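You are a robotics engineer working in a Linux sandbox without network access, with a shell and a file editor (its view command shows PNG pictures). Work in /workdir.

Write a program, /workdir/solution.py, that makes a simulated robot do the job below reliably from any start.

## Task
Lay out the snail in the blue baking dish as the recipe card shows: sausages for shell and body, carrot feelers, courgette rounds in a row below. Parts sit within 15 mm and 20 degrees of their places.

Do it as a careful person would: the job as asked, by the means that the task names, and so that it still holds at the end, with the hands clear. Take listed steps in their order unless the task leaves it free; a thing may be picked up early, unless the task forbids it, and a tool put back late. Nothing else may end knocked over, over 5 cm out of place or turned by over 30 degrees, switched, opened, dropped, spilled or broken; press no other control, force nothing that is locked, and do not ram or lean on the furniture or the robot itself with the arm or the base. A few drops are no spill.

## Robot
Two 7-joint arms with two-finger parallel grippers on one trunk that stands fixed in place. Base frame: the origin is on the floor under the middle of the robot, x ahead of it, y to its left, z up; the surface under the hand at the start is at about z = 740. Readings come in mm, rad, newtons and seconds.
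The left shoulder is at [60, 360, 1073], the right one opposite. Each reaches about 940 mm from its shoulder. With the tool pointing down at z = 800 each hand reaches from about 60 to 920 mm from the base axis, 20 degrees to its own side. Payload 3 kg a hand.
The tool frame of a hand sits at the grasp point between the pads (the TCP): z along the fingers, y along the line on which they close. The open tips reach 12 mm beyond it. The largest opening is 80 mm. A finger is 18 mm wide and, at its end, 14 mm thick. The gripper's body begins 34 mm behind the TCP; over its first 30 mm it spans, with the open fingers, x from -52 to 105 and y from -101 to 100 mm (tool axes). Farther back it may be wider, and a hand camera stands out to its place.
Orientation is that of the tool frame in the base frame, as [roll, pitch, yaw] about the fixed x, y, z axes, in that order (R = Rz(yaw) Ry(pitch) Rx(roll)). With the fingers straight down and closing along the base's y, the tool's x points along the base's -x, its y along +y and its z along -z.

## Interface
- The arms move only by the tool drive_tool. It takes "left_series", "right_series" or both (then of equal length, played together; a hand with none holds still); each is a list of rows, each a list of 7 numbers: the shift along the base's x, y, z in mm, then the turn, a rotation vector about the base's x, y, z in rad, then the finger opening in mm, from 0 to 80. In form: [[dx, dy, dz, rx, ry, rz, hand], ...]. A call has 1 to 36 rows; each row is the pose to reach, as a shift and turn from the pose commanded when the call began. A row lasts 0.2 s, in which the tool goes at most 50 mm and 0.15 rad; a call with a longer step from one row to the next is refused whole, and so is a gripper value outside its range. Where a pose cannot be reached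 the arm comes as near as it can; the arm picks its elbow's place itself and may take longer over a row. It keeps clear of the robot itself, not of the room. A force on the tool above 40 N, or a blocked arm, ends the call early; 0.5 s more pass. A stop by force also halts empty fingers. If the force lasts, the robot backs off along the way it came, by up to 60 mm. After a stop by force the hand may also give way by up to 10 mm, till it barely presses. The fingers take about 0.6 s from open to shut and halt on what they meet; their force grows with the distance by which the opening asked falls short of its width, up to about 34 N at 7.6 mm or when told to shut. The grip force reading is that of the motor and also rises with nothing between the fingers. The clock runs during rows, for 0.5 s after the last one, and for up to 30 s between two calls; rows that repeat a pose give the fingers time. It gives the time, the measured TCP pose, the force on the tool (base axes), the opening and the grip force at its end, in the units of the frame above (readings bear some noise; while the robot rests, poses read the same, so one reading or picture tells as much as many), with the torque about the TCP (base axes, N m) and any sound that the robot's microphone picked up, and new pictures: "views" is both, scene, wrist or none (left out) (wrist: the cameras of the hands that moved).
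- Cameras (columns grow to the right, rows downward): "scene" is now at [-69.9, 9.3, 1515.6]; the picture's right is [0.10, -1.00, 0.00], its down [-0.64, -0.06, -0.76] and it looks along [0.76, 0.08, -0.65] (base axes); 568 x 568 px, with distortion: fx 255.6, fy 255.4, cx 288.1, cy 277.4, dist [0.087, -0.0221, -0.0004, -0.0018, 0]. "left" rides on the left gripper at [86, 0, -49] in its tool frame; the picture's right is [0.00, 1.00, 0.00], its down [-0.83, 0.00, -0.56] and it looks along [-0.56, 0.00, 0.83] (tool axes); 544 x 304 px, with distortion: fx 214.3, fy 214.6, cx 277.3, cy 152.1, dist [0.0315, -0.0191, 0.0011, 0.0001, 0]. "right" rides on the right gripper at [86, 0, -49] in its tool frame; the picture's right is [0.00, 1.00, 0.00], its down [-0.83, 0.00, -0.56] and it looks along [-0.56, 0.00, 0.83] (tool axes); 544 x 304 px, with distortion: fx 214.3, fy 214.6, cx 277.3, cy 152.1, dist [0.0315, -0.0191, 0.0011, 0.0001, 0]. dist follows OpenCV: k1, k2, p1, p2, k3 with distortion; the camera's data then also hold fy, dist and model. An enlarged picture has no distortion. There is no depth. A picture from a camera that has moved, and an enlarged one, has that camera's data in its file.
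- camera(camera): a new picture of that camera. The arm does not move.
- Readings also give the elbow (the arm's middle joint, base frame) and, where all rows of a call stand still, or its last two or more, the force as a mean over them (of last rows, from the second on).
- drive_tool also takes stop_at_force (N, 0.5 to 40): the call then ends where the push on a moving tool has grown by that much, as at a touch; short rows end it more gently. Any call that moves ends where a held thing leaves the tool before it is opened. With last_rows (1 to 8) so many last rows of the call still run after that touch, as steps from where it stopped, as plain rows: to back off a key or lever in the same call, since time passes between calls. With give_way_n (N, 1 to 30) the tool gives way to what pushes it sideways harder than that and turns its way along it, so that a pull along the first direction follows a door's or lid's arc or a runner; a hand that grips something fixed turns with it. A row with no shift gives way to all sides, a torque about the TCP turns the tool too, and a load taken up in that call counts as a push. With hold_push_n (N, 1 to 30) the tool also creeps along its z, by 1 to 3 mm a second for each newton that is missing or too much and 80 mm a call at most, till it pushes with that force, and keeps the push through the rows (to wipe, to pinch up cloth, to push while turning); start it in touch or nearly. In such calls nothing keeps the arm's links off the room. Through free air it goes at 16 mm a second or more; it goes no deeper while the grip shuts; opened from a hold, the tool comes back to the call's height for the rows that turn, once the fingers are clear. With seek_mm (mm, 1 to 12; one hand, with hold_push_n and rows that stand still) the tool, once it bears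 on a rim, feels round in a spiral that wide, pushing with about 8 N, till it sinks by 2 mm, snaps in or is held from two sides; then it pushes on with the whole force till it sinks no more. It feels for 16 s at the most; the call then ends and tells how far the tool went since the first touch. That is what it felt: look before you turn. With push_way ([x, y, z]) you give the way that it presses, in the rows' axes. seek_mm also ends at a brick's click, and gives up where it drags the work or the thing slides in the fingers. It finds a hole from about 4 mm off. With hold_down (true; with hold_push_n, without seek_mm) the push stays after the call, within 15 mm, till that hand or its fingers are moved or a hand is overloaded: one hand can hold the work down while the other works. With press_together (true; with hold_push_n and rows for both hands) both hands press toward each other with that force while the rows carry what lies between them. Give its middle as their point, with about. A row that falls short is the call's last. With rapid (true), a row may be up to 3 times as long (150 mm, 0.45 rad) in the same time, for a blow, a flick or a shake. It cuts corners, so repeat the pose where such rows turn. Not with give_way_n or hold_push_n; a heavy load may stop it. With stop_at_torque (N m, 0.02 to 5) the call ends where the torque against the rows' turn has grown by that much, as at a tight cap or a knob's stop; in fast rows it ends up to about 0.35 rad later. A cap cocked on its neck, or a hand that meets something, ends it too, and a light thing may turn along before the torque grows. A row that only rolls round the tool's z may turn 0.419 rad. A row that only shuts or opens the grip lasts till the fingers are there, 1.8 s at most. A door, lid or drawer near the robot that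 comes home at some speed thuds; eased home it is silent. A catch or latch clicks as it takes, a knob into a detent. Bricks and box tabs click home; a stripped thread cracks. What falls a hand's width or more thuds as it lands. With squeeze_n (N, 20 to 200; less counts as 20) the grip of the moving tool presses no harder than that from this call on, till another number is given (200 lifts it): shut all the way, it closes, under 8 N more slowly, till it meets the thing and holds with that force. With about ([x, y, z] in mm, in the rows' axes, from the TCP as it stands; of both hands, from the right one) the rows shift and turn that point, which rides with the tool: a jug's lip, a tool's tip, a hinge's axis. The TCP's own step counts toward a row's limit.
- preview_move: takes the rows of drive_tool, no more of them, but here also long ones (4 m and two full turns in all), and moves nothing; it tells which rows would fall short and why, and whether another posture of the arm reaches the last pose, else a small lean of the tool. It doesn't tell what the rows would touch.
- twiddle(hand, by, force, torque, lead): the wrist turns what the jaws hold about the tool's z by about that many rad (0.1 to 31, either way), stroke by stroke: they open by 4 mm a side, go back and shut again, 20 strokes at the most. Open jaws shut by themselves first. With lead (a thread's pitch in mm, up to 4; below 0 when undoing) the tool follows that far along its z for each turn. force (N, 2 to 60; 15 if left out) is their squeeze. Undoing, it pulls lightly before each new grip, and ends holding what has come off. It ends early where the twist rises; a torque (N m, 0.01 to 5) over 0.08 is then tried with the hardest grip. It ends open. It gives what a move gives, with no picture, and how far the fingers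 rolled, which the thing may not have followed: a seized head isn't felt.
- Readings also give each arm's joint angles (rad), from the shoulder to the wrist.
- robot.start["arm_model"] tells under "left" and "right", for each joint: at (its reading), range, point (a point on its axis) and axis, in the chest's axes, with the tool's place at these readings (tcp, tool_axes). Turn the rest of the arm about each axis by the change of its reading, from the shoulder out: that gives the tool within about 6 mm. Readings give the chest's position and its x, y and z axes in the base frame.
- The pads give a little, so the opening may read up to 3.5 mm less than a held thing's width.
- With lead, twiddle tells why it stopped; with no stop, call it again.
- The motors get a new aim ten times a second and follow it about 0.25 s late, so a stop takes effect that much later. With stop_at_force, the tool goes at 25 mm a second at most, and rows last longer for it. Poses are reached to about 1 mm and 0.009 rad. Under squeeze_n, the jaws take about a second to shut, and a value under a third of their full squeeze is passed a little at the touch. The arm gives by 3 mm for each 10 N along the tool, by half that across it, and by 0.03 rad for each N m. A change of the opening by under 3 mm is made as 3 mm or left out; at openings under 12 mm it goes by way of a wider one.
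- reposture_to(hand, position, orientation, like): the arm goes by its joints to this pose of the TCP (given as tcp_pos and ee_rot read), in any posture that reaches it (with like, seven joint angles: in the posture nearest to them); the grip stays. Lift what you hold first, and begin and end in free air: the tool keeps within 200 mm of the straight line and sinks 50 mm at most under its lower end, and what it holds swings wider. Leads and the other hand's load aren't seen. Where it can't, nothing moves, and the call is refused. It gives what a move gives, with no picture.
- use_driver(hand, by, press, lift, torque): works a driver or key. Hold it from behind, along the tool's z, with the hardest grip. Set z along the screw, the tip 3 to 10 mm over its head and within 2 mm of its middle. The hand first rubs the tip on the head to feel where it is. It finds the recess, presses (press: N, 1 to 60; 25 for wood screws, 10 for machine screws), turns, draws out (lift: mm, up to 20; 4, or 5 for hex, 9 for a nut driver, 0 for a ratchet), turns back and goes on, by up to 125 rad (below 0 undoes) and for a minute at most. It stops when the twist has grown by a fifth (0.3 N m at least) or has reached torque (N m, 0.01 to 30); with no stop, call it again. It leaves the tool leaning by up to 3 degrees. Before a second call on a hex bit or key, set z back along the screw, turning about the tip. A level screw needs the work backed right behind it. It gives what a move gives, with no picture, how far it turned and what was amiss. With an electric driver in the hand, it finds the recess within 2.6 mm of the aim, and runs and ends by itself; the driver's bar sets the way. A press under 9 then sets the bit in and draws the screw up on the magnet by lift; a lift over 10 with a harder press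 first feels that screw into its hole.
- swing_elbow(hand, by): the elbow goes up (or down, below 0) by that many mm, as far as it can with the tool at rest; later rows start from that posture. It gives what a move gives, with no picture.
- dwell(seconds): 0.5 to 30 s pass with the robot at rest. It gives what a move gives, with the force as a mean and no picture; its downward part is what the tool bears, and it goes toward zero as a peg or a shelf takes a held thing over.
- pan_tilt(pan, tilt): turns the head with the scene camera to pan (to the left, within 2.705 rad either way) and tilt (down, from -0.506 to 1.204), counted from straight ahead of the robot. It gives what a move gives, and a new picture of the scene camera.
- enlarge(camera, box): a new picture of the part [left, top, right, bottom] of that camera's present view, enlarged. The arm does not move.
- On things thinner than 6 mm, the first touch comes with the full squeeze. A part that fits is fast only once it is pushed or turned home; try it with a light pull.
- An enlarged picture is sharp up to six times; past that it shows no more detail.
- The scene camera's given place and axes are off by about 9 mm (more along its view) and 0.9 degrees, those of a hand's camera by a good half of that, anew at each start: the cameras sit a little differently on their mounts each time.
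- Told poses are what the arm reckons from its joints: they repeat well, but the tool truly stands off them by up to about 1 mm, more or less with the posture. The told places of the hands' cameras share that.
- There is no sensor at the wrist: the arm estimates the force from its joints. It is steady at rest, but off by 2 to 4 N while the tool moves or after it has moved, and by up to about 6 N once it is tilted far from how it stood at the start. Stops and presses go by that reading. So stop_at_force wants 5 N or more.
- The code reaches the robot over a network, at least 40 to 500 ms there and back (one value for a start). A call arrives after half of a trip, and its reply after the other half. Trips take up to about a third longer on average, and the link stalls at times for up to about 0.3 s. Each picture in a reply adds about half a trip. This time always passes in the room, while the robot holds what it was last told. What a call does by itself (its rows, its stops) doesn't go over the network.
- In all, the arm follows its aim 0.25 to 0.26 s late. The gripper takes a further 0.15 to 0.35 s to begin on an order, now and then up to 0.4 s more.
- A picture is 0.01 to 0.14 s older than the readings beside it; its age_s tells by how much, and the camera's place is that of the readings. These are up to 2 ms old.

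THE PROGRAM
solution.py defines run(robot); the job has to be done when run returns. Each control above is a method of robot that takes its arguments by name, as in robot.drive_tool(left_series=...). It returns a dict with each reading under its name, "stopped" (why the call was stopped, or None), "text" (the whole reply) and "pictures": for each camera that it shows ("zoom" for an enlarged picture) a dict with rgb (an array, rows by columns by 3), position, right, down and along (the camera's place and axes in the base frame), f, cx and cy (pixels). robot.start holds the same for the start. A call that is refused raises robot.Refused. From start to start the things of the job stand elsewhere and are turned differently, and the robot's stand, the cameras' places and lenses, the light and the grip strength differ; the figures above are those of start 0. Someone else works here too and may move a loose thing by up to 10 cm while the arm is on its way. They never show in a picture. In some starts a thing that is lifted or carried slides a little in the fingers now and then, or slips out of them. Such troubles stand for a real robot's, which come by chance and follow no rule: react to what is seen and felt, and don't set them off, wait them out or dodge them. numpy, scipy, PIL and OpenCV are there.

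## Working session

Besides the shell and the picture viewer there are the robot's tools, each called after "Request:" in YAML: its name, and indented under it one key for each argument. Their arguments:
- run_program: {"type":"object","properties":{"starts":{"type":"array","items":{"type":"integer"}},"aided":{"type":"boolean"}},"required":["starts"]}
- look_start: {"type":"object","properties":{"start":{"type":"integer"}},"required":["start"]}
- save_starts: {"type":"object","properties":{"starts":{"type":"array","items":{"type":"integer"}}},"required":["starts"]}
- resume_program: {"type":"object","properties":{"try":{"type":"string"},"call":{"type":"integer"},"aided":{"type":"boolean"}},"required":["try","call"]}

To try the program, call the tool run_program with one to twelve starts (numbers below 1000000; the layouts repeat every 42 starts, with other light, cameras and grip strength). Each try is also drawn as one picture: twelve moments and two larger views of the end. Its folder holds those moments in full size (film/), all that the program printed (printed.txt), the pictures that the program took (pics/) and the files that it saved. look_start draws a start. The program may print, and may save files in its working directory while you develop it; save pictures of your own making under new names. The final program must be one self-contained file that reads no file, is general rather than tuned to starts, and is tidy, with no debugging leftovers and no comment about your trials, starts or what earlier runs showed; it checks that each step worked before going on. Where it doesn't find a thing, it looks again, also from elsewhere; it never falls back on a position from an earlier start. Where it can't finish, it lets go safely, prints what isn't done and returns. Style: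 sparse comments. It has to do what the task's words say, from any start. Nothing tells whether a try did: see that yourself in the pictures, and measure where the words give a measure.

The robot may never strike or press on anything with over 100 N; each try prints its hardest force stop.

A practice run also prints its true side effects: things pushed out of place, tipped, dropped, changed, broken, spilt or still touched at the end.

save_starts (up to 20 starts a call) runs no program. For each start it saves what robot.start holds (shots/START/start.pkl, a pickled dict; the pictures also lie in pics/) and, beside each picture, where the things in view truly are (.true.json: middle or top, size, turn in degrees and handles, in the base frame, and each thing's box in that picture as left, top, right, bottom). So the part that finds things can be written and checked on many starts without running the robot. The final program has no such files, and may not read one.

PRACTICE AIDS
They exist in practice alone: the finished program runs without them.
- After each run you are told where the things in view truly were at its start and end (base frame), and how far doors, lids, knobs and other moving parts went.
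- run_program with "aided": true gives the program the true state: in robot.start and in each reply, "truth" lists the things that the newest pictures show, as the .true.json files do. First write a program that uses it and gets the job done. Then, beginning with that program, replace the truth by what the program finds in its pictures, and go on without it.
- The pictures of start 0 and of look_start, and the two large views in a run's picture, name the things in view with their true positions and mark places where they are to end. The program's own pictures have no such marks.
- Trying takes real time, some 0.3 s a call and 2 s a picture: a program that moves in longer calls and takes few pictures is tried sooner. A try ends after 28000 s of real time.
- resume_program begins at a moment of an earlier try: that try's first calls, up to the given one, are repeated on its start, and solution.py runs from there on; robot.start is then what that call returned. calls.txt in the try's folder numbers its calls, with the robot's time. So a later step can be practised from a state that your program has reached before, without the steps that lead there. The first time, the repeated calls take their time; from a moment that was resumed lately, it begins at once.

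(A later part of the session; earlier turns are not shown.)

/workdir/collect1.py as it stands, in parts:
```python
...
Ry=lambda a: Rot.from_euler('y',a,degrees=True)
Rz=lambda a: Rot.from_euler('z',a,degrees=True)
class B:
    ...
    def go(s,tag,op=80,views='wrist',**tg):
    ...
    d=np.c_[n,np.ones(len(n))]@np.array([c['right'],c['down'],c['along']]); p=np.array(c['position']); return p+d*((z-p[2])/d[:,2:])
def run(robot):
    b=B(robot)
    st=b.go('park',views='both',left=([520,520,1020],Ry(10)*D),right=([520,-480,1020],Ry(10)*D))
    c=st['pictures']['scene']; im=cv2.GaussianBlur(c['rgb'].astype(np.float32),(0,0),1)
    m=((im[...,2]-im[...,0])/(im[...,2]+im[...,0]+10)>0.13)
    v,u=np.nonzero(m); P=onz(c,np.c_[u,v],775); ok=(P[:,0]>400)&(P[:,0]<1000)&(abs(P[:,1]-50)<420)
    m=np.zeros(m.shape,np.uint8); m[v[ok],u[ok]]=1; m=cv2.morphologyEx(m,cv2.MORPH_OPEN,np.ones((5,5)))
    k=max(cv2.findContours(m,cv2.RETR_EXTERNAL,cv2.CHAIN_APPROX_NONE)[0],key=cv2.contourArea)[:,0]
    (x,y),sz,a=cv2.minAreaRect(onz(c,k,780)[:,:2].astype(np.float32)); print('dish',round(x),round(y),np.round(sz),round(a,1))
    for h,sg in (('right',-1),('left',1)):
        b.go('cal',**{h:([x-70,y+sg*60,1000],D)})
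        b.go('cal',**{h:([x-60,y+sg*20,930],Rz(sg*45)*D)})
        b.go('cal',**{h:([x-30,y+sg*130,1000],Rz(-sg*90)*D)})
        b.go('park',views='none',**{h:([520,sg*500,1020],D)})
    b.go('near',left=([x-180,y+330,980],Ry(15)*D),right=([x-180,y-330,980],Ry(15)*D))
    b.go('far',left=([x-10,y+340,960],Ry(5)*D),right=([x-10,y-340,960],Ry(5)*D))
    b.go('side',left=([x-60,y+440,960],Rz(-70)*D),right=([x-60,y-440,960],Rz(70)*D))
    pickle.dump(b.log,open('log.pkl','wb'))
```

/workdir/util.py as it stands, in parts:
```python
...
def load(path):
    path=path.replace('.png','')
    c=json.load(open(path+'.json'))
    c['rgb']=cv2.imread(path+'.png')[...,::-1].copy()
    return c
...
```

View /workdir/tmp/b.png

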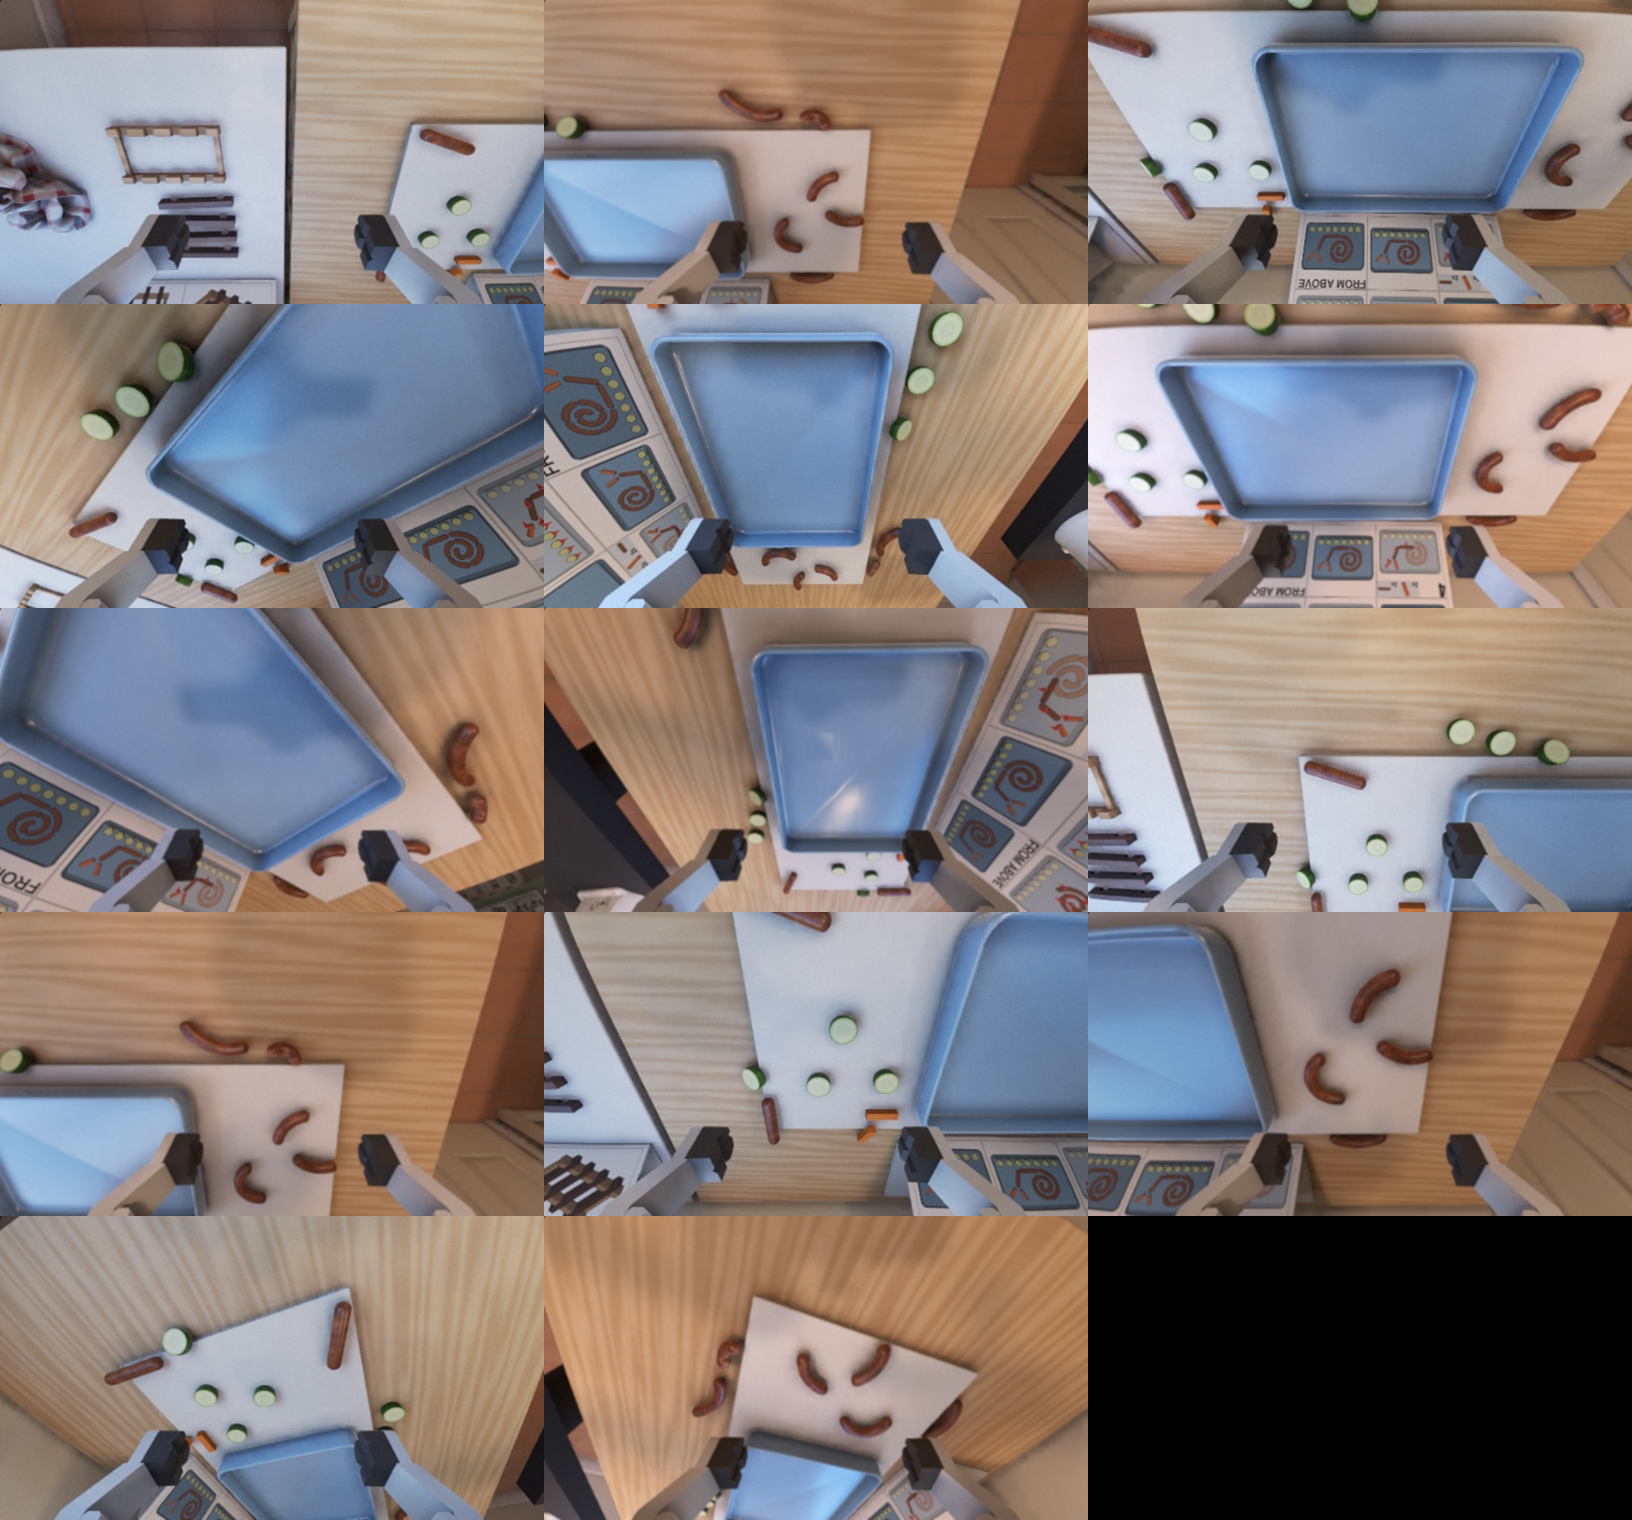

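```bash
cd /workdir; cat > cal1.py <<'E'
import pickle,sys,numpy as np,cv2
from scipy.optimize import least_squares
from scipy.spatial.transform import Rotation as Rot
from scipy.ndimage import map_coordinates, gaussian_filter1d
class View:
    def __init__(s,c,hand,fix=np.zeros(6)):
        s.c=c; s.hand=hand; s.rgb=c['rgb']; s.R0=np.array([c['right'],c['down'],c['along']],float); s.p0=np.array(c['position'],float)
        u,_,vt=np.linalg.svd(s.R0); s.R0=u@vt
        s.f=np.array([c['f'],c.get('fy',c['f'])]); s.cc=np.array([c['cx'],c['cy']]); s.k=np.array(c.get('dist',[0]*5),float); s.set(fix)
    def set(s,fix):
        s.p=s.p0+fix[:3]@s.R0; s.R=Rot.from_rotvec(fix[3:]/200).as_matrix()@s.R0
    def proj(s,P):
        q=(P-s.p)@s.R.T; z=np.maximum(q[...,2],1e-3); x=q[...,0]/z; y=q[...,1]/z; r2=np.minimum(x*x+y*y,2.6); k1,k2,p1,p2,k3=s.k
        g=1+r2*(k1+r2*(k2+r2*k3))
        return np.stack([x*g+2*p1*x*y+p2*(r2+2*x*x),y*g+p1*(r2+2*y*y)+2*p2*x*y],-1)*s.f+s.cc
    def rays(s,uv):
        K=np.array([[s.f[0],0,s.cc[0]],[0,s.f[1],s.cc[1]],[0,0,1]])
        n=cv2.undistortPoints(np.asarray(uv,float).reshape(-1,1,2),K,s.k).reshape(-1,2)
        d=np.c_[n,np.ones(len(n))]@s.R; return d/np.linalg.norm(d,axis=1,keepdims=True)
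    def onz(s,uv,z):
        d=s.rays(uv); return s.p+d*((z-s.p[2])/d[:,2:])
def loop(H,W,r):
    P=[];N=[]
    for i,(sx,sy) in enumerate([(1,1),(-1,1),(-1,-1),(1,-1)]):
        c=np.array([sx*(H/2-r),sy*(W/2-r)])
        for a in np.linspace(0,np.pi/2,6)+i*np.pi/2:
            n=np.array([np.cos(a),np.sin(a)]); P.append(c+r*n); N.append(n)
        t=np.array([-n[1],n[0]]); L=(H if i%2==0 else W)-2*r
        for f in np.linspace(0,1,30)[1:-1]: P.append(c+r*n+t*L*f); N.append(n)
    return np.array(P),np.array(N)
def rim(v,pose,shape):
    H,W,r,z,rho=shape
    P,N=loop(H,W,r); c,s=np.cos(pose[2]/200),np.sin(pose[2]/200); M=np.array([[c,s],[-s,c]])
    P=np.c_[P@M+pose[:2],np.full(len(P),z)]; N=np.c_[N@M,np.zeros(len(P))]; T=np.cross([0,0,1],N)
    d=P-v.p; d/=np.linalg.norm(d,axis=1,keepdims=True); n=np.cross(T,d); n/=np.linalg.norm(n,axis=1,keepdims=True); n*=np.sign((n*N).sum(1))[:,None]
    return P+rho*n,T,N,(d*N).sum(1)
def measure(v,pose,shape,span):
    P,T,N,face=rim(v,pose,shape); uv=v.proj(P); t=v.proj(P+T)-uv; n=np.c_[t[:,1],-t[:,0]]; n/=np.linalg.norm(n,axis=1,keepdims=True)+1e-9
    n*=np.sign(((v.proj(P+N)-uv)*n).sum(1))[:,None]
    if not hasattr(v,'blue'):
        im=cv2.GaussianBlur(v.rgb.astype(np.float32),(0,0),.7); v.blue=(im[...,2]-im[...,0])/(im[...,2]+im[...,0]+20)
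    s=np.arange(-span,span+.1,.5); Q=uv[:,None]+s[:,None]*n[:,None]
    g=-gaussian_filter1d(map_coordinates(v.blue,[Q[...,1],Q[...,0]],order=1,mode='nearest'),1.5,order=1,axis=1)
    i=g[:,1:-1].argmax(1)+1; j=np.arange(len(i)); a,b,c=g[j,i-1],g[j,i],g[j,i+1]
    off=s[i]+.25*(a-c)/np.minimum(a-2*b+c,-1e-9)
    ok=(face>0.0)&(b>.008)&(b>=a)&(b>=c)&(uv[:,0]>4)&(uv[:,0]<540)&(uv[:,1]>4)&(uv[:,1]<300)&((P-v.p)@v.R[2]>30)&~((uv[:,1]>205)&(abs(uv[:,0]-277)>70))
    return ok,(uv+off[:,None]*n)[ok],n[ok]
def calib(views,pose,shape,free):
    x=np.r_[pose,np.zeros(12),shape]
    def unpack(x):
        for v in views: v.set(x[3:9] if v.hand=='left' else x[9:15])
    for span in (20,10,5,3,3):
        unpack(x); ms=[measure(v,x[:3],x[15:],span) for v in views]
        def res(y):
            unpack(y)
            r=[((v.proj(rim(v,y[:3],y[15:])[0][ok])-q)*n).sum(1) for v,(ok,q,n) in zip(views,ms)]
            return np.concatenate(r+[y[3:15]*.05,(y[15:]-shape)*(np.array([.01,.01,.01,.01,100]) if free else 100)])
        o=least_squares(res,x,loss='soft_l1' if span>5 else 'cauchy',f_scale=.5); x=o.x
    unpack(x); return x,np.median(abs(o.fun)),len(o.fun)
def getviews(s,run='007'):
    out=[]
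    for tag,st in pickle.load(open(f'runs/{run}_start{s}/log.pkl','rb')):
        for k,c in st['pictures'].items():
            if k!='scene': v=View(c,k); v.tag=tag; v.st=st; out.append(v)
    return out
G={0:(688,86),1:(706,137),6:(685,-29),7:(698,169),13:(673,170),17:(729,38)}
if __name__=='__main__':
    np.set_printoptions(suppress=True,linewidth=200,precision=1)
    for s in G:
        vs=[v for v in getviews(s) if v.tag=='cal']
        x,m,n=calib(vs,np.r_[G[s],0.],np.array([272,386,24,788,2.]),True); print(s,x,round(m,2),n)
E
python cal1.py
```

```text
0 [673.   71.7   3.9  -1.3   1.8  -9.3   1.5  -5.6   4.3  -7.9  -0.1  11.8   0.2  -6.7   1.3 272.1 377.5  27.7 791.4   2. ] 0.35 556
1 [720.3 120.9  -0.1  -1.2   1.2   0.6   1.9  -2.6  -1.4   6.8   4.5 -18.2   1.   -1.   -3.2 274.6 381.3  24.9 796.8   2. ] 0.23 538
6 [670.4 -30.3  -0.8  -6.   -0.7 -23.3  -1.3  -0.1  -0.1   1.9   3.4   2.7   1.   -1.    0.2 271.2 380.6  24.4 800.8   2. ] 0.25 548
7 [707.7 167.8   1.   -7.    1.6   7.6  -1.1  -0.8   0.2   7.4   5.2  13.2   1.4   1.2   1.6 279.7 361.9  -1.9 788.7   2. ] 0.27 444
13 [672.2 170.7   2.9  -8.1  -4.9  -4.9  -1.7  -3.    3.6  -2.6  -2.7  13.7   2.2  -2.2   1.8 273.4 378.9  25.5 780.3   2. ] 0.27 559
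17 [716.4  20.8  -4.5  16.4   0.6  -6.8   1.    7.1   1.1  -2.   -6.  -17.2   3.7   2.   -4.7 290.6 396.4  30.4 794.5   2. ] 0.45 546
```

```bash
cd /workdir; cat > v1.py <<'E'
from cal1 import *
s=int(sys.argv[1])
vs=[v for v in getviews(s) if v.tag=='cal']
x,m,n=calib(vs,np.r_[G[s],0.],np.array([272,386,24,788,2.]),True)
L=[]
for v in vs[:4]:
    im=cv2.resize(v.rgb,None,fx=1.5,fy=1.5,interpolation=cv2.INTER_CUBIC)
    ok,q,n=measure(v,x[:3],x[15:],3)
    for p in v.proj(rim(v,x[:3],x[15:])[0]): cv2.circle(im,tuple(np.int32(p*1.5+.25)),1,(255,0,0),-1)
    for p in q: cv2.circle(im,tuple(np.int32(p*1.5+.25)),1,(0,255,0),-1)
    L.append(im)
cv2.imwrite('tmp/b.png',np.vstack([np.hstack(L[:2]),np.hstack(L[2:])])[...,::-1])
E
python v1.py 0
```

```text
(no output)
```

View /workdir/tmp/b.png

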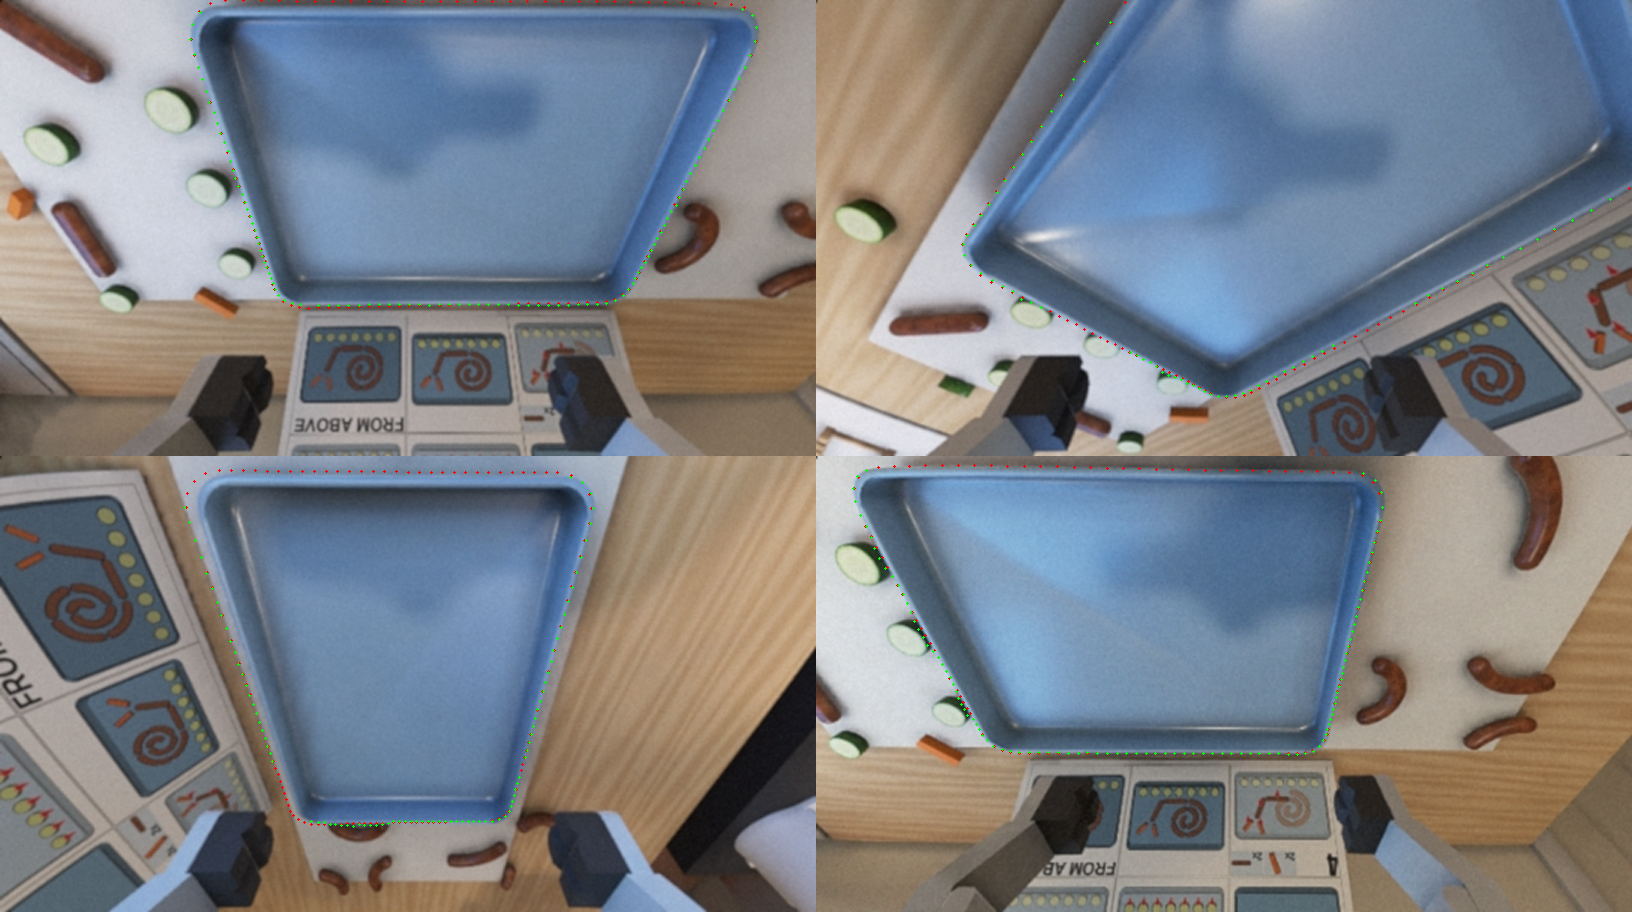

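```bash
cd /workdir; python - <<'E'
import re
s=open('cal1.py').read()
s=s.replace("v.blue=(im[...,2]-im[...,0])/(im[...,2]+im[...,0]+20)","""b=(im[...,2]-im[...,0])/(im[...,2]+im[...,0]+20)
        g=np.stack(np.meshgrid(np.linspace(-120,120,20),np.linspace(-170,170,20),[0]),-1).reshape(-1,3)+[pose[0],pose[1],760]
        q=np.int32(v.proj(g)); q=q[(q[:,0]>0)&(q[:,0]<544)&(q[:,1]>0)&(q[:,1]<220)]; lv=np.median(b[q[:,1],q[:,0]])
        v.blue=np.clip(b,lv-.2,lv); v.lv=lv""")
s=s.replace("(face>0.0)","(face>-0.12)")
open('cal1.py','w').write(s)
E
python cal1.py; python v1.py 0
```

```text
0 [670.5  70.3   1.8   3.5  -2.2  -7.7   2.7  -2.7   2.4  -0.1  -3.1   8.6  -0.   -2.    2.1 270.9 380.7  25.1 788.4   2. ] 0.27 625
1 [719.1 120.5   0.1  -0.6  -0.7   2.3   2.4  -2.2  -1.4   7.9   5.1 -17.    0.1  -0.3  -2.3 271.9 380.8  25.  795.8   2. ] 0.21 589
6 [670.3 -30.2  -0.5  -6.6   0.2 -24.8  -1.2  -0.4   0.3   1.1   5.4   1.6   0.5  -1.5   0.6 270.7 380.4  24.5 802.9   2. ] 0.23 627
7 [720.2 168.    0.8  -1.9  -8.5   0.3  -0.3   0.2   0.6   3.5  -3.    7.5   1.6   0.7   0.5 270.7 379.   24.9 777.9   2. ] 0.23 565
13 [670.7 169.4   0.4  -5.2  -1.8  -9.3  -1.2  -1.    1.8   2.    1.2   5.4   1.5   0.8   1.3 270.9 379.4  24.5 787.5   2. ] 0.2 678
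17 [720.6  20.1   0.9   1.7  -1.6   7.7   0.7   1.3   2.1   0.9  -1.2   3.8   1.5   0.8   0.7 272.3 381.2  24.3 789.4   2. ] 0.31 647
```

View /workdir/tmp/b.png

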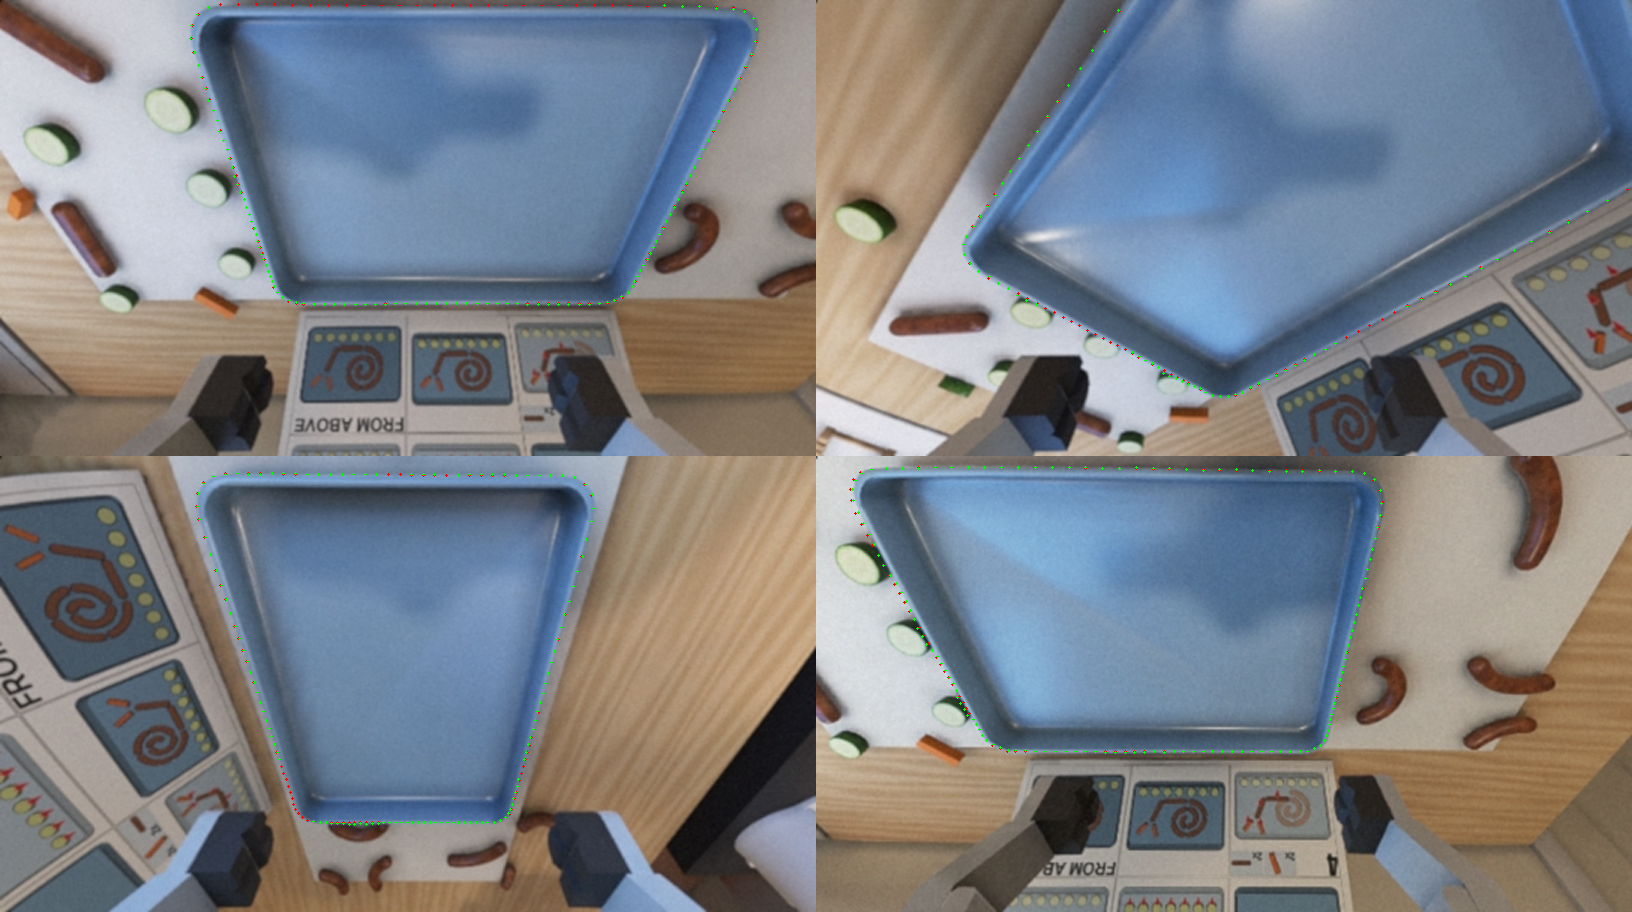

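```bash
cd /workdir; python - <<'E'
s=open('collect1.py').read()
s=s[:s.index('def run')]
open('base1.py','w').write(s)
s+='''
def run(robot):
    b=B(robot)
    def show(t,h='right'): print(t,np.round(b.st[h+'_tcp_pos'],1),b.st[h+'_opening'],b.st[h+'_gripper_force'],np.round(b.st[h+'_ft_force'],1),(b.st['stopped'] or '')[:40],b.st['time_s'])
    def down(h,op,n=12): b.st=robot.drive_tool(**{h+'_series':[[0,0,-1.5*i,0,0,0,op] for i in range(1,n)]},stop_at_force=5); show('touch',h)
    b.go('f',op=30,left=([620,60,900],D),right=([520,-200,1000],D),views='none')
    b.go('f',op=30,right=([480,-60,930],Rz(30)*Ry(-30)*D))
    b.go('f',op=30,left=([640,60,880],Rz(-70)*D),views='both')
    robot.enlarge(camera='scene',box=[250,220,345,315])
    robot.enlarge(camera='right',box=[150,60,400,220])
    b.go('p',op=0,left=([520,520,1020],D),right=([670,-120,900],D),views='none')
    b.go('p',op=0,right=([670,-120,812],Rz(90)*D),views='none'); down('right',0)
    b.go('p',op=0,right=([670,-120,860],D),views='none')
    for p,a,w in (([740,-322,765],0,19),([634,-295,765],0,36),([837,-218,765],41,13)):
        R=Rz(a)*D
        b.go('p',op=w+16,right=([p[0],p[1],860],R),views='none')
        b.go('p',op=w+16,right=([p[0],p[1],p[2]+1],R)); show('at')
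        b.st=robot.drive_tool(right_series=[[0,0,0,0,0,0,0]],squeeze_n=20); show('shut')
        b.go('held',op=0,right=([p[0],p[1],830],R)); show('up')
        b.go('p',op=0,right=([p[0],p[1],p[2]+2],R),views='none'); show('down')
        b.st=robot.drive_tool(right_series=[[0,0,0,0,0,0,w+4]]); show('open')
        b.go('p',op=w+4,right=([p[0],p[1],860],R)); show('up')
    print(robot.preview_move(right_series=[[100,0,-95,0,0,0,40]])['text'])
    r=robot.preview_move(right_series=[[0,0,-50,0,0,0,40],[-100,0,-95,0,0,0,40]]); print(r)
    pickle.dump(b.log,open('log.pkl','wb'))
'''
open('solution.py','w').write(s)
E
```

```text
(no output)
```

Request:
run_program:
  starts: [0]
  aided: true

```text
start 0: the program ran to its end; ended at 64 s after 32 calls; force stops 0; side effects: none; picture: runs/008_start0/film.png
truly, at the start (base frame, mm): tight curled sausage middle [489.0, 475.0, 753.0], turned 84.0 degrees; horseshoe sausage middle [740.0, 325.0, 761.0], turned 0.0 degrees; short curved sausage middle [467.0, 315.0, 753.0], turned 172.0 degrees; short curved sausage middle [795.0, 480.0, 761.0], turned 120.0 degrees; long curved sausage middle [720.0, 453.0, 761.0], turned -104.0 degrees; long curved sausage middle [554.0, 397.0, 761.0], turned 28.0 degrees; straight sausage middle [549.0, -256.0, 761.0], turned -130.0 degrees; straight sausage middle [740.0, -322.0, 761.0], turned 0.0 degrees; carrot stick middle [698.0, -373.0, 754.0], turned 127.0 degrees; carrot stick middle [837.0, -218.0, 758.0], turned 41.0 degrees; courgette round middle [773.0, -173.0, 759.0], turned -42.0 degrees; courgette round middle [634.0, -295.0, 759.0], turned 100.0 degrees; courgette round middle [678.0, -170.0, 759.0], turned 95.0 degrees; courgette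 round middle [828.0, -332.0, 759.0], turned 49.0 degrees; courgette round middle [605.0, -175.0, 759.0], turned 110.0 degrees; courgette round middle [603.0, -372.0, 754.0], turned -147.0 degrees
truly, at the end (base frame, mm): tight curled sausage middle [489.0, 475.0, 753.0], turned 84.0 degrees; horseshoe sausage middle [740.0, 325.0, 761.0], turned 0.0 degrees; short curved sausage middle [467.0, 315.0, 753.0], turned 172.0 degrees; short curved sausage middle [795.0, 480.0, 761.0], turned 120.0 degrees; long curved sausage middle [720.0, 453.0, 761.0], turned -104.0 degrees; long curved sausage middle [554.0, 397.0, 761.0], turned 28.0 degrees; straight sausage middle [549.0, -256.0, 761.0], turned -130.0 degrees; straight sausage middle [740.0, -322.0, 761.0], turned 0.0 degrees; carrot stick middle [698.0, -373.0, 754.0], turned 127.0 degrees; carrot stick middle [837.0, -217.0, 758.0], turned 41.0 degrees; courgette round middle [773.0, -173.0, 759.0], turned -42.0 degrees; courgette round middle [634.0, -295.0, 759.0], turned 100.0 degrees; courgette round middle [678.0, -170.0, 759.0], turned 95.0 degrees; courgette round middle [828.0, -332.0, 759.0], turned 49.0 degrees; courgette round middle [605.0, -175.0, 759.0], turned 110.0 degrees; courgette round middle [603.0, -372.0, 754.0], turned -147.0 degrees
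ear posture reaches the last pose from here)
{'stopped': None, 'text': 'every row is in reach', 'every row is in reach': '', 'truth': [{'name': 'tight curled sausage', 'centre': [489.0, 475.0, 753.0], 'size': [52.0, 28.0, 18.0], 'yaw': 84.0, 'tilt': 52, 'foot_top_z': [733.0, 773.0]}, {'name': 'horseshoe sausage', 'centre': [740.0, 325.0, 761.0], 'size': [90.0, 45.0, 18.0], 'yaw': 0.0, 'tilt': 0, 'foot_top_z': [752.0, 770.0]}, {'name': 'short curved sausage', 'centre': [467.0, 315.0, 753.0], 'size': [78.0, 27.0, 18.0], 'yaw': 172.0, 'tilt': 44, 'foot_top_z': [731.0, 774.0]}, {'name': 'short curved sausage', 'centre': [795.0, 480.0, 761.0], 'size': [78.0, 27.0, 18.0], 'yaw': 120.0, 'tilt': 0, 'foot_top_z': [752.0, 770.0]}, {'name': 'long curved sausage', 'centre': [720.0, 453.0, 761.0], 'size': [102.0, 31.0, 18.0], 'yaw': -104.0, 'tilt': 0, 'foot_top_z': [752.0, 770.0]}, {'name': 'long curved sausage', 'centre': [554.0, 397.0, 761.0], 'size': [102.0, 31.0, 18.0], 'yaw': 28.0, 'tilt': 0, 'foot_top_z': [752.0, 770.0]}, {'name': 'straight sausage', 'centre': [549.0, -256.0, 761.0], 'size': [95.0, 19.0, 18.0], 'yaw': -130.0, 'tilt': 0, 'foot_top_z': [752.0, 770.0]}, {'name': 'straight sausage', 'centre': [740.0, -322.0, 761.0], 'size': [95.0, 19.0, 18.0], 'yaw': 0.0, 'tilt': 0, 'foot_top_z': [752.0, 770.0]}, {'name': 'carrot stick', 'centre': [698.0, -373.0, 754.0], 'size': [50.0, 13.0, 13.0], 'yaw': 127.0, 'tilt': 20, 'foot_top_z': [740.0, 768.0]}, {'name': 'carrot stick', 'centre': [837.0, -217.0, 758.0], 'size': [50.0, 13.0, 13.0], 'yaw': 41.0, 'tilt': 0, 'foot_top_z': [752.0, 765.0]}, {'name': 'courgette round', 'centre': [773.0, -173.0, 759.0], 'size': [36.0, 36.0, 14.0], 'yaw': -42.0, 'tilt': 0, 'foot_top_z': [752.0, 766.0]}, {'name': 'courgette round', 'centre': [634.0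, -295.0, 759.0], 'size': [36.0, 36.0, 14.0], 'yaw': 100.0, 'tilt': 0, 'foot_top_z': [752.0, 766.0]}, {'name': 'courgette round', 'centre': [678.0, -170.0, 759.0], 'size': [36.0, 36.0, 14.0], 'yaw': 95.0, 'tilt': 0, 'foot_top_z': [752.0, 766.0]}, {'name': 'courgette round', 'centre': [828.0, -332.0, 759.0], 'size': [36.0, 36.0, 14.0], 'yaw': 49.0, 'tilt': 0, 'foot_top_z': [752.0, 766.0]}, {'name': 'courgette round', 'centre': [605.0, -175.0, 759.0], 'size': [36.0, 36.0, 14.0], 'yaw': 110.0, 'tilt': 0, 'foot_top_z': [752.0, 766.0]}, {'name': 'courgette round', 'centre': [459.0, -191.0, 747.0], 'size': [36.0, 36.0, 14.0], 'yaw': -1.0, 'tilt': 0, 'foot_top_z': [740.0, 754.0]}], 'pictures': {}}
```

```bash
cd /workdir; cut -c1-400 runs/008_start0/printed.txt; ls runs/008_start0/pics/*.png | xargs -n1 basename | tr '\n' ' '; python -c "
import cv2,numpy as np,glob
F=sorted(glob.glob('runs/008_start0/pics/*.png'))[3:]
F=[f for f in F if 'scene' not in f and 'left' not in f]
L=[cv2.imread(f) for f in F]
L=[cv2.resize(x,(544,304)) for x in L][:12]
while len(L)%3: L.append(L[0]*0)
cv2.imwrite('tmp/b.png',np.vstack([np.hstack(L[i:i+3]) for i in range(0,len(L),3)]))
"
```

```text
touch [ 669.9 -120.1  804.4] 0.0 23.8 [-3.1 -0.1  0.3] stopped in row 8 (right hand): the force 19.3
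at [ 739.5 -321.7  766.1] 35.0 0.0 [-1.7 -3.   0.5]  26.9
shut [ 739.5 -321.7  766.3] 16.6 19.0 [-1.6 -2.9  0.5]  29.2
up [ 740.6 -322.1  830.3] 16.6 17.8 [-2.  -0.3 -0.1]  30.8
down [ 739.5 -321.9  766.6] 16.6 18.6 [-0.2 -3.   1. ]  32.5
open [ 739.7 -322.1  766.8] 22.6 0.1 [-0.2 -2.9  1.3]  34.4
up [ 740.5 -322.   860. ] 22.6 0.1 [-1.  -1.1  1.8]  36.2
at [ 634.2 -294.3  765.8] 51.6 0.0 [-0.7 -3.6  0.7]  39.9
shut [ 634.1 -294.4  766. ] 33.1 19.2 [-0.7 -3.5  0.8]  42.3
up [ 634.5 -295.5  829.7] 33.0 18.7 [-0.4  1.3  1. ]  43.9
down [ 634.  -294.7  767. ] 33.0 18.6 [-2.4 -1.3  1.2]  45.6
open [ 634.  -294.8  767.1] 40.0 0.0 [-2.3 -1.2  1.3]  47.2
up [ 633.1 -294.9  859.8] 40.0 0.1 [-2.8 -1.9  1.1]  48.9
at [ 836.6 -218.7  766.7] 29.0 0.1 [-1.5 -2.7 -1.3]  53.4
shut [ 836.4 -217.9  765.8] 12.4 18.1 [-1.4 -2.5 -2.2]  55.6
up [ 837.7 -218.2  831.3] 12.4 18.2 [ 0.7 -0.4 -1.3]  57.1
down [ 836.7 -218.3  766.1] 12.4 18.2 [-3.  -0.3  3.3]  58.8
open [ 836.6 -217.9  766.2] 17.4 0.0 [-3.2 -0.3  3.5]  60.4
up [ 836.7 -218.7  860.5] 17.4 0.0 [-2.8 -0.1  1.3]  62.1
right hand would fall short: row 1 (row 1: the arm is stretched; short by 115.0 mm and 0.0 rad; no clear posture reaches the last pose from here)
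{'stopped': None, 'text': 'every row is in reach', 'every row is in reach': '', 'truth': [{'name': 'tight curled sausage', 'centre': [489.0, 475.0, 753.0], 'size': [52.0, 28.0, 18.0], 'yaw': 84.0, 'tilt': 52, 'foot_top_z': [733.0, 773.0]}, {'name': 'horseshoe sausage', 'centre': [740.0, 325.0, 761.0], 'size': [90.0, 45.0, 18.0], 'yaw': 0.0, 'tilt': 0, 'foot_top_z': [752.0, 770.0]}, {'name': 'short
000_left.png 000_right.png 000_scene.png 002_right.png 003_left.png 003_scene.png 004_zoom.png 005_zoom.png 014_right.png 016_right.png 020_right.png 023_right.png 026_right.png 029_right.png 032_right.png 035_right.png 038_right.png 
```

View /workdir/tmp/b.png

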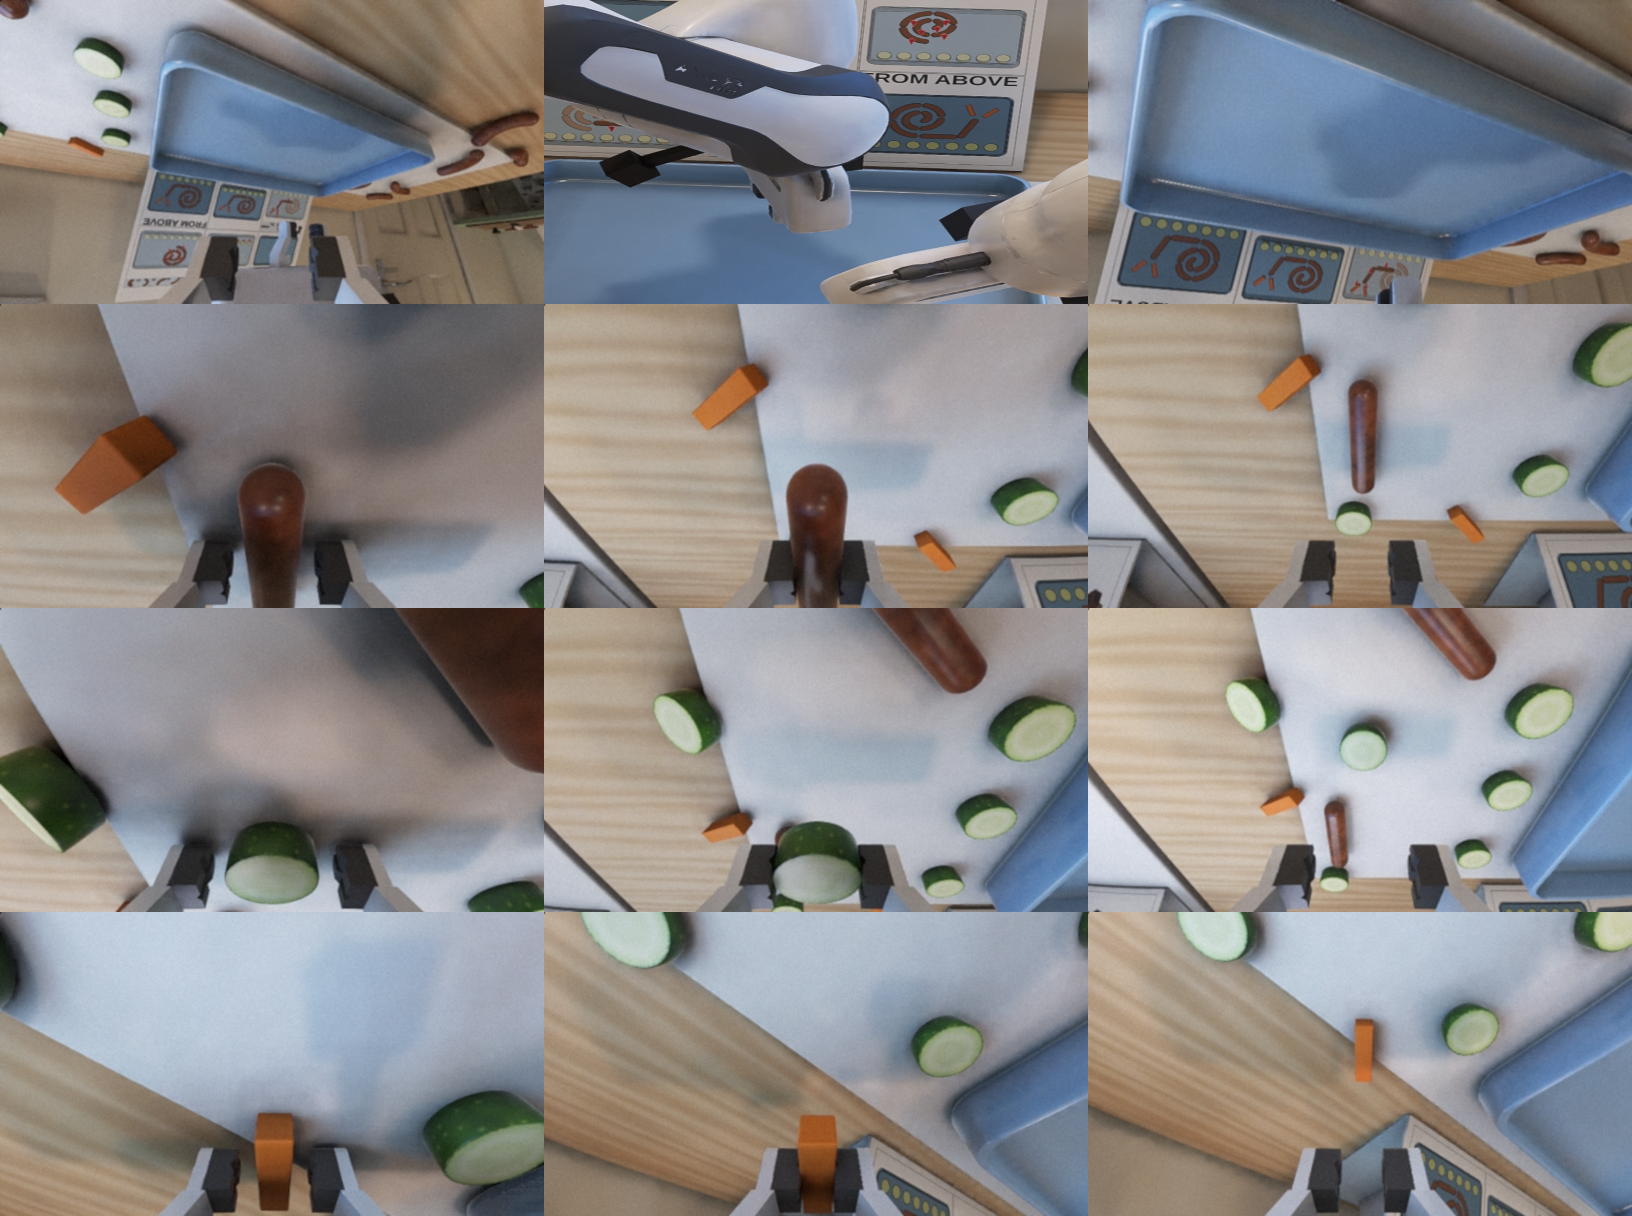

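```bash
cd /workdir; sed -i 's/np.array(\[272,386,24,788,2.\]),True/np.array([270,380,25,789.5,2.5]),False/' cal1.py; python cal1.py; cat > v2.py <<'E'
from cal1 import *
s=0
vs=getviews(s); x,m,n=calib([v for v in vs if v.tag=='cal'],np.r_[G[s],0.],np.array([270,380,25,789.5,2.5]),False)
vs2=getviews(0,'008')
for v in vs+vs2: v.set(x[3:9] if v.hand=='left' else x[9:15])
def warp(v,P):
    uv=v.proj(P).astype(np.float32); return cv2.remap(v.rgb,uv[...,0],uv[...,1],cv2.INTER_CUBIC)
L=[]
for v in [vs2[-1],vs[2]]:
    op=v.st['right_opening']; R=Rot.from_euler('xyz',v.st['right_ee_rot']).as_matrix(); p=np.array(v.st['right_tcp_pos'])
    y,z=np.meshgrid(np.arange(-5,45,.1),np.arange(-35,20,.1))
    im=warp(v,np.stack([y*0+9,y+op/2,z],-1)@R.T+p)
    im=np.clip(im*1.5,0,255).astype(np.uint8)
    for k in range(0,550,50): im[k,::4]=(255,255,0)
    for k in range(0,500,50): im[::4,k]=(255,255,0)
    L.append(im)
cv2.imwrite('tmp/a.png',np.hstack(L)[...,::-1])
L=[]
X,Y=np.meshgrid(np.arange(300,-260,-1.),np.arange(560,-560,-1.),indexing='ij')
for z,v in ((752,vs[2]),(752,vs[5])):
    im=warp(v,np.stack([X+x[0],Y+x[1],X*0+z],-1)); im[((np.stack([X+x[0],Y+x[1],X*0+z],-1)-v.p)@v.R[2])<50]=0
    for k in range(0,560,50): im[k,::4]=(255,0,0)
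    for k in range(10,1120,50): im[::4,k]=(255,0,0)
    L.append(im)
cv2.imwrite('tmp/b.png',np.vstack(L)[...,::-1])
E
python v2.py
```

```text
0 [670.5  70.4   1.6   3.9  -1.3  -8.9   2.6  -2.5   2.3  -0.1  -2.5   7.4   0.1  -1.9   1.9 270.  380.   25.  789.5   2.5] 0.27 626
1 [718.9 120.4  -0.2   0.6  -4.2   8.1   2.6  -1.5  -1.6   8.2   1.2 -11.7   0.3  -0.2  -2.6 270.  380.   25.  789.5   2.5] 0.23 588
6 [670.2 -30.2  -0.8  -6.5  -7.1 -14.2  -1.1  -0.4   0.    1.3  -2.2  12.2   0.7  -1.4   0.3 270.  380.   25.  789.5   2.5] 0.23 627
7 [720.2 168.3   0.8  -3.1  -2.1 -10.9  -0.2  -0.6   0.6   3.9   3.4  -3.5   1.6   0.7   0.6 270.  380.   25.  789.5   2.5] 0.27 562
13 [670.4 169.4   0.4  -5.5  -0.9 -11.9  -1.   -1.1   1.8   2.1   2.2   2.8   1.6   0.8   1.1 270.  380.   25.  789.5   2.5] 0.24 679
17 [720.3  20.    0.1   2.9  -0.9   8.7   0.5   2.    1.5   1.6  -1.2   4.1   1.5   1.2   0.2 270.  380.   25.  789.5   2.5] 0.34 647
```

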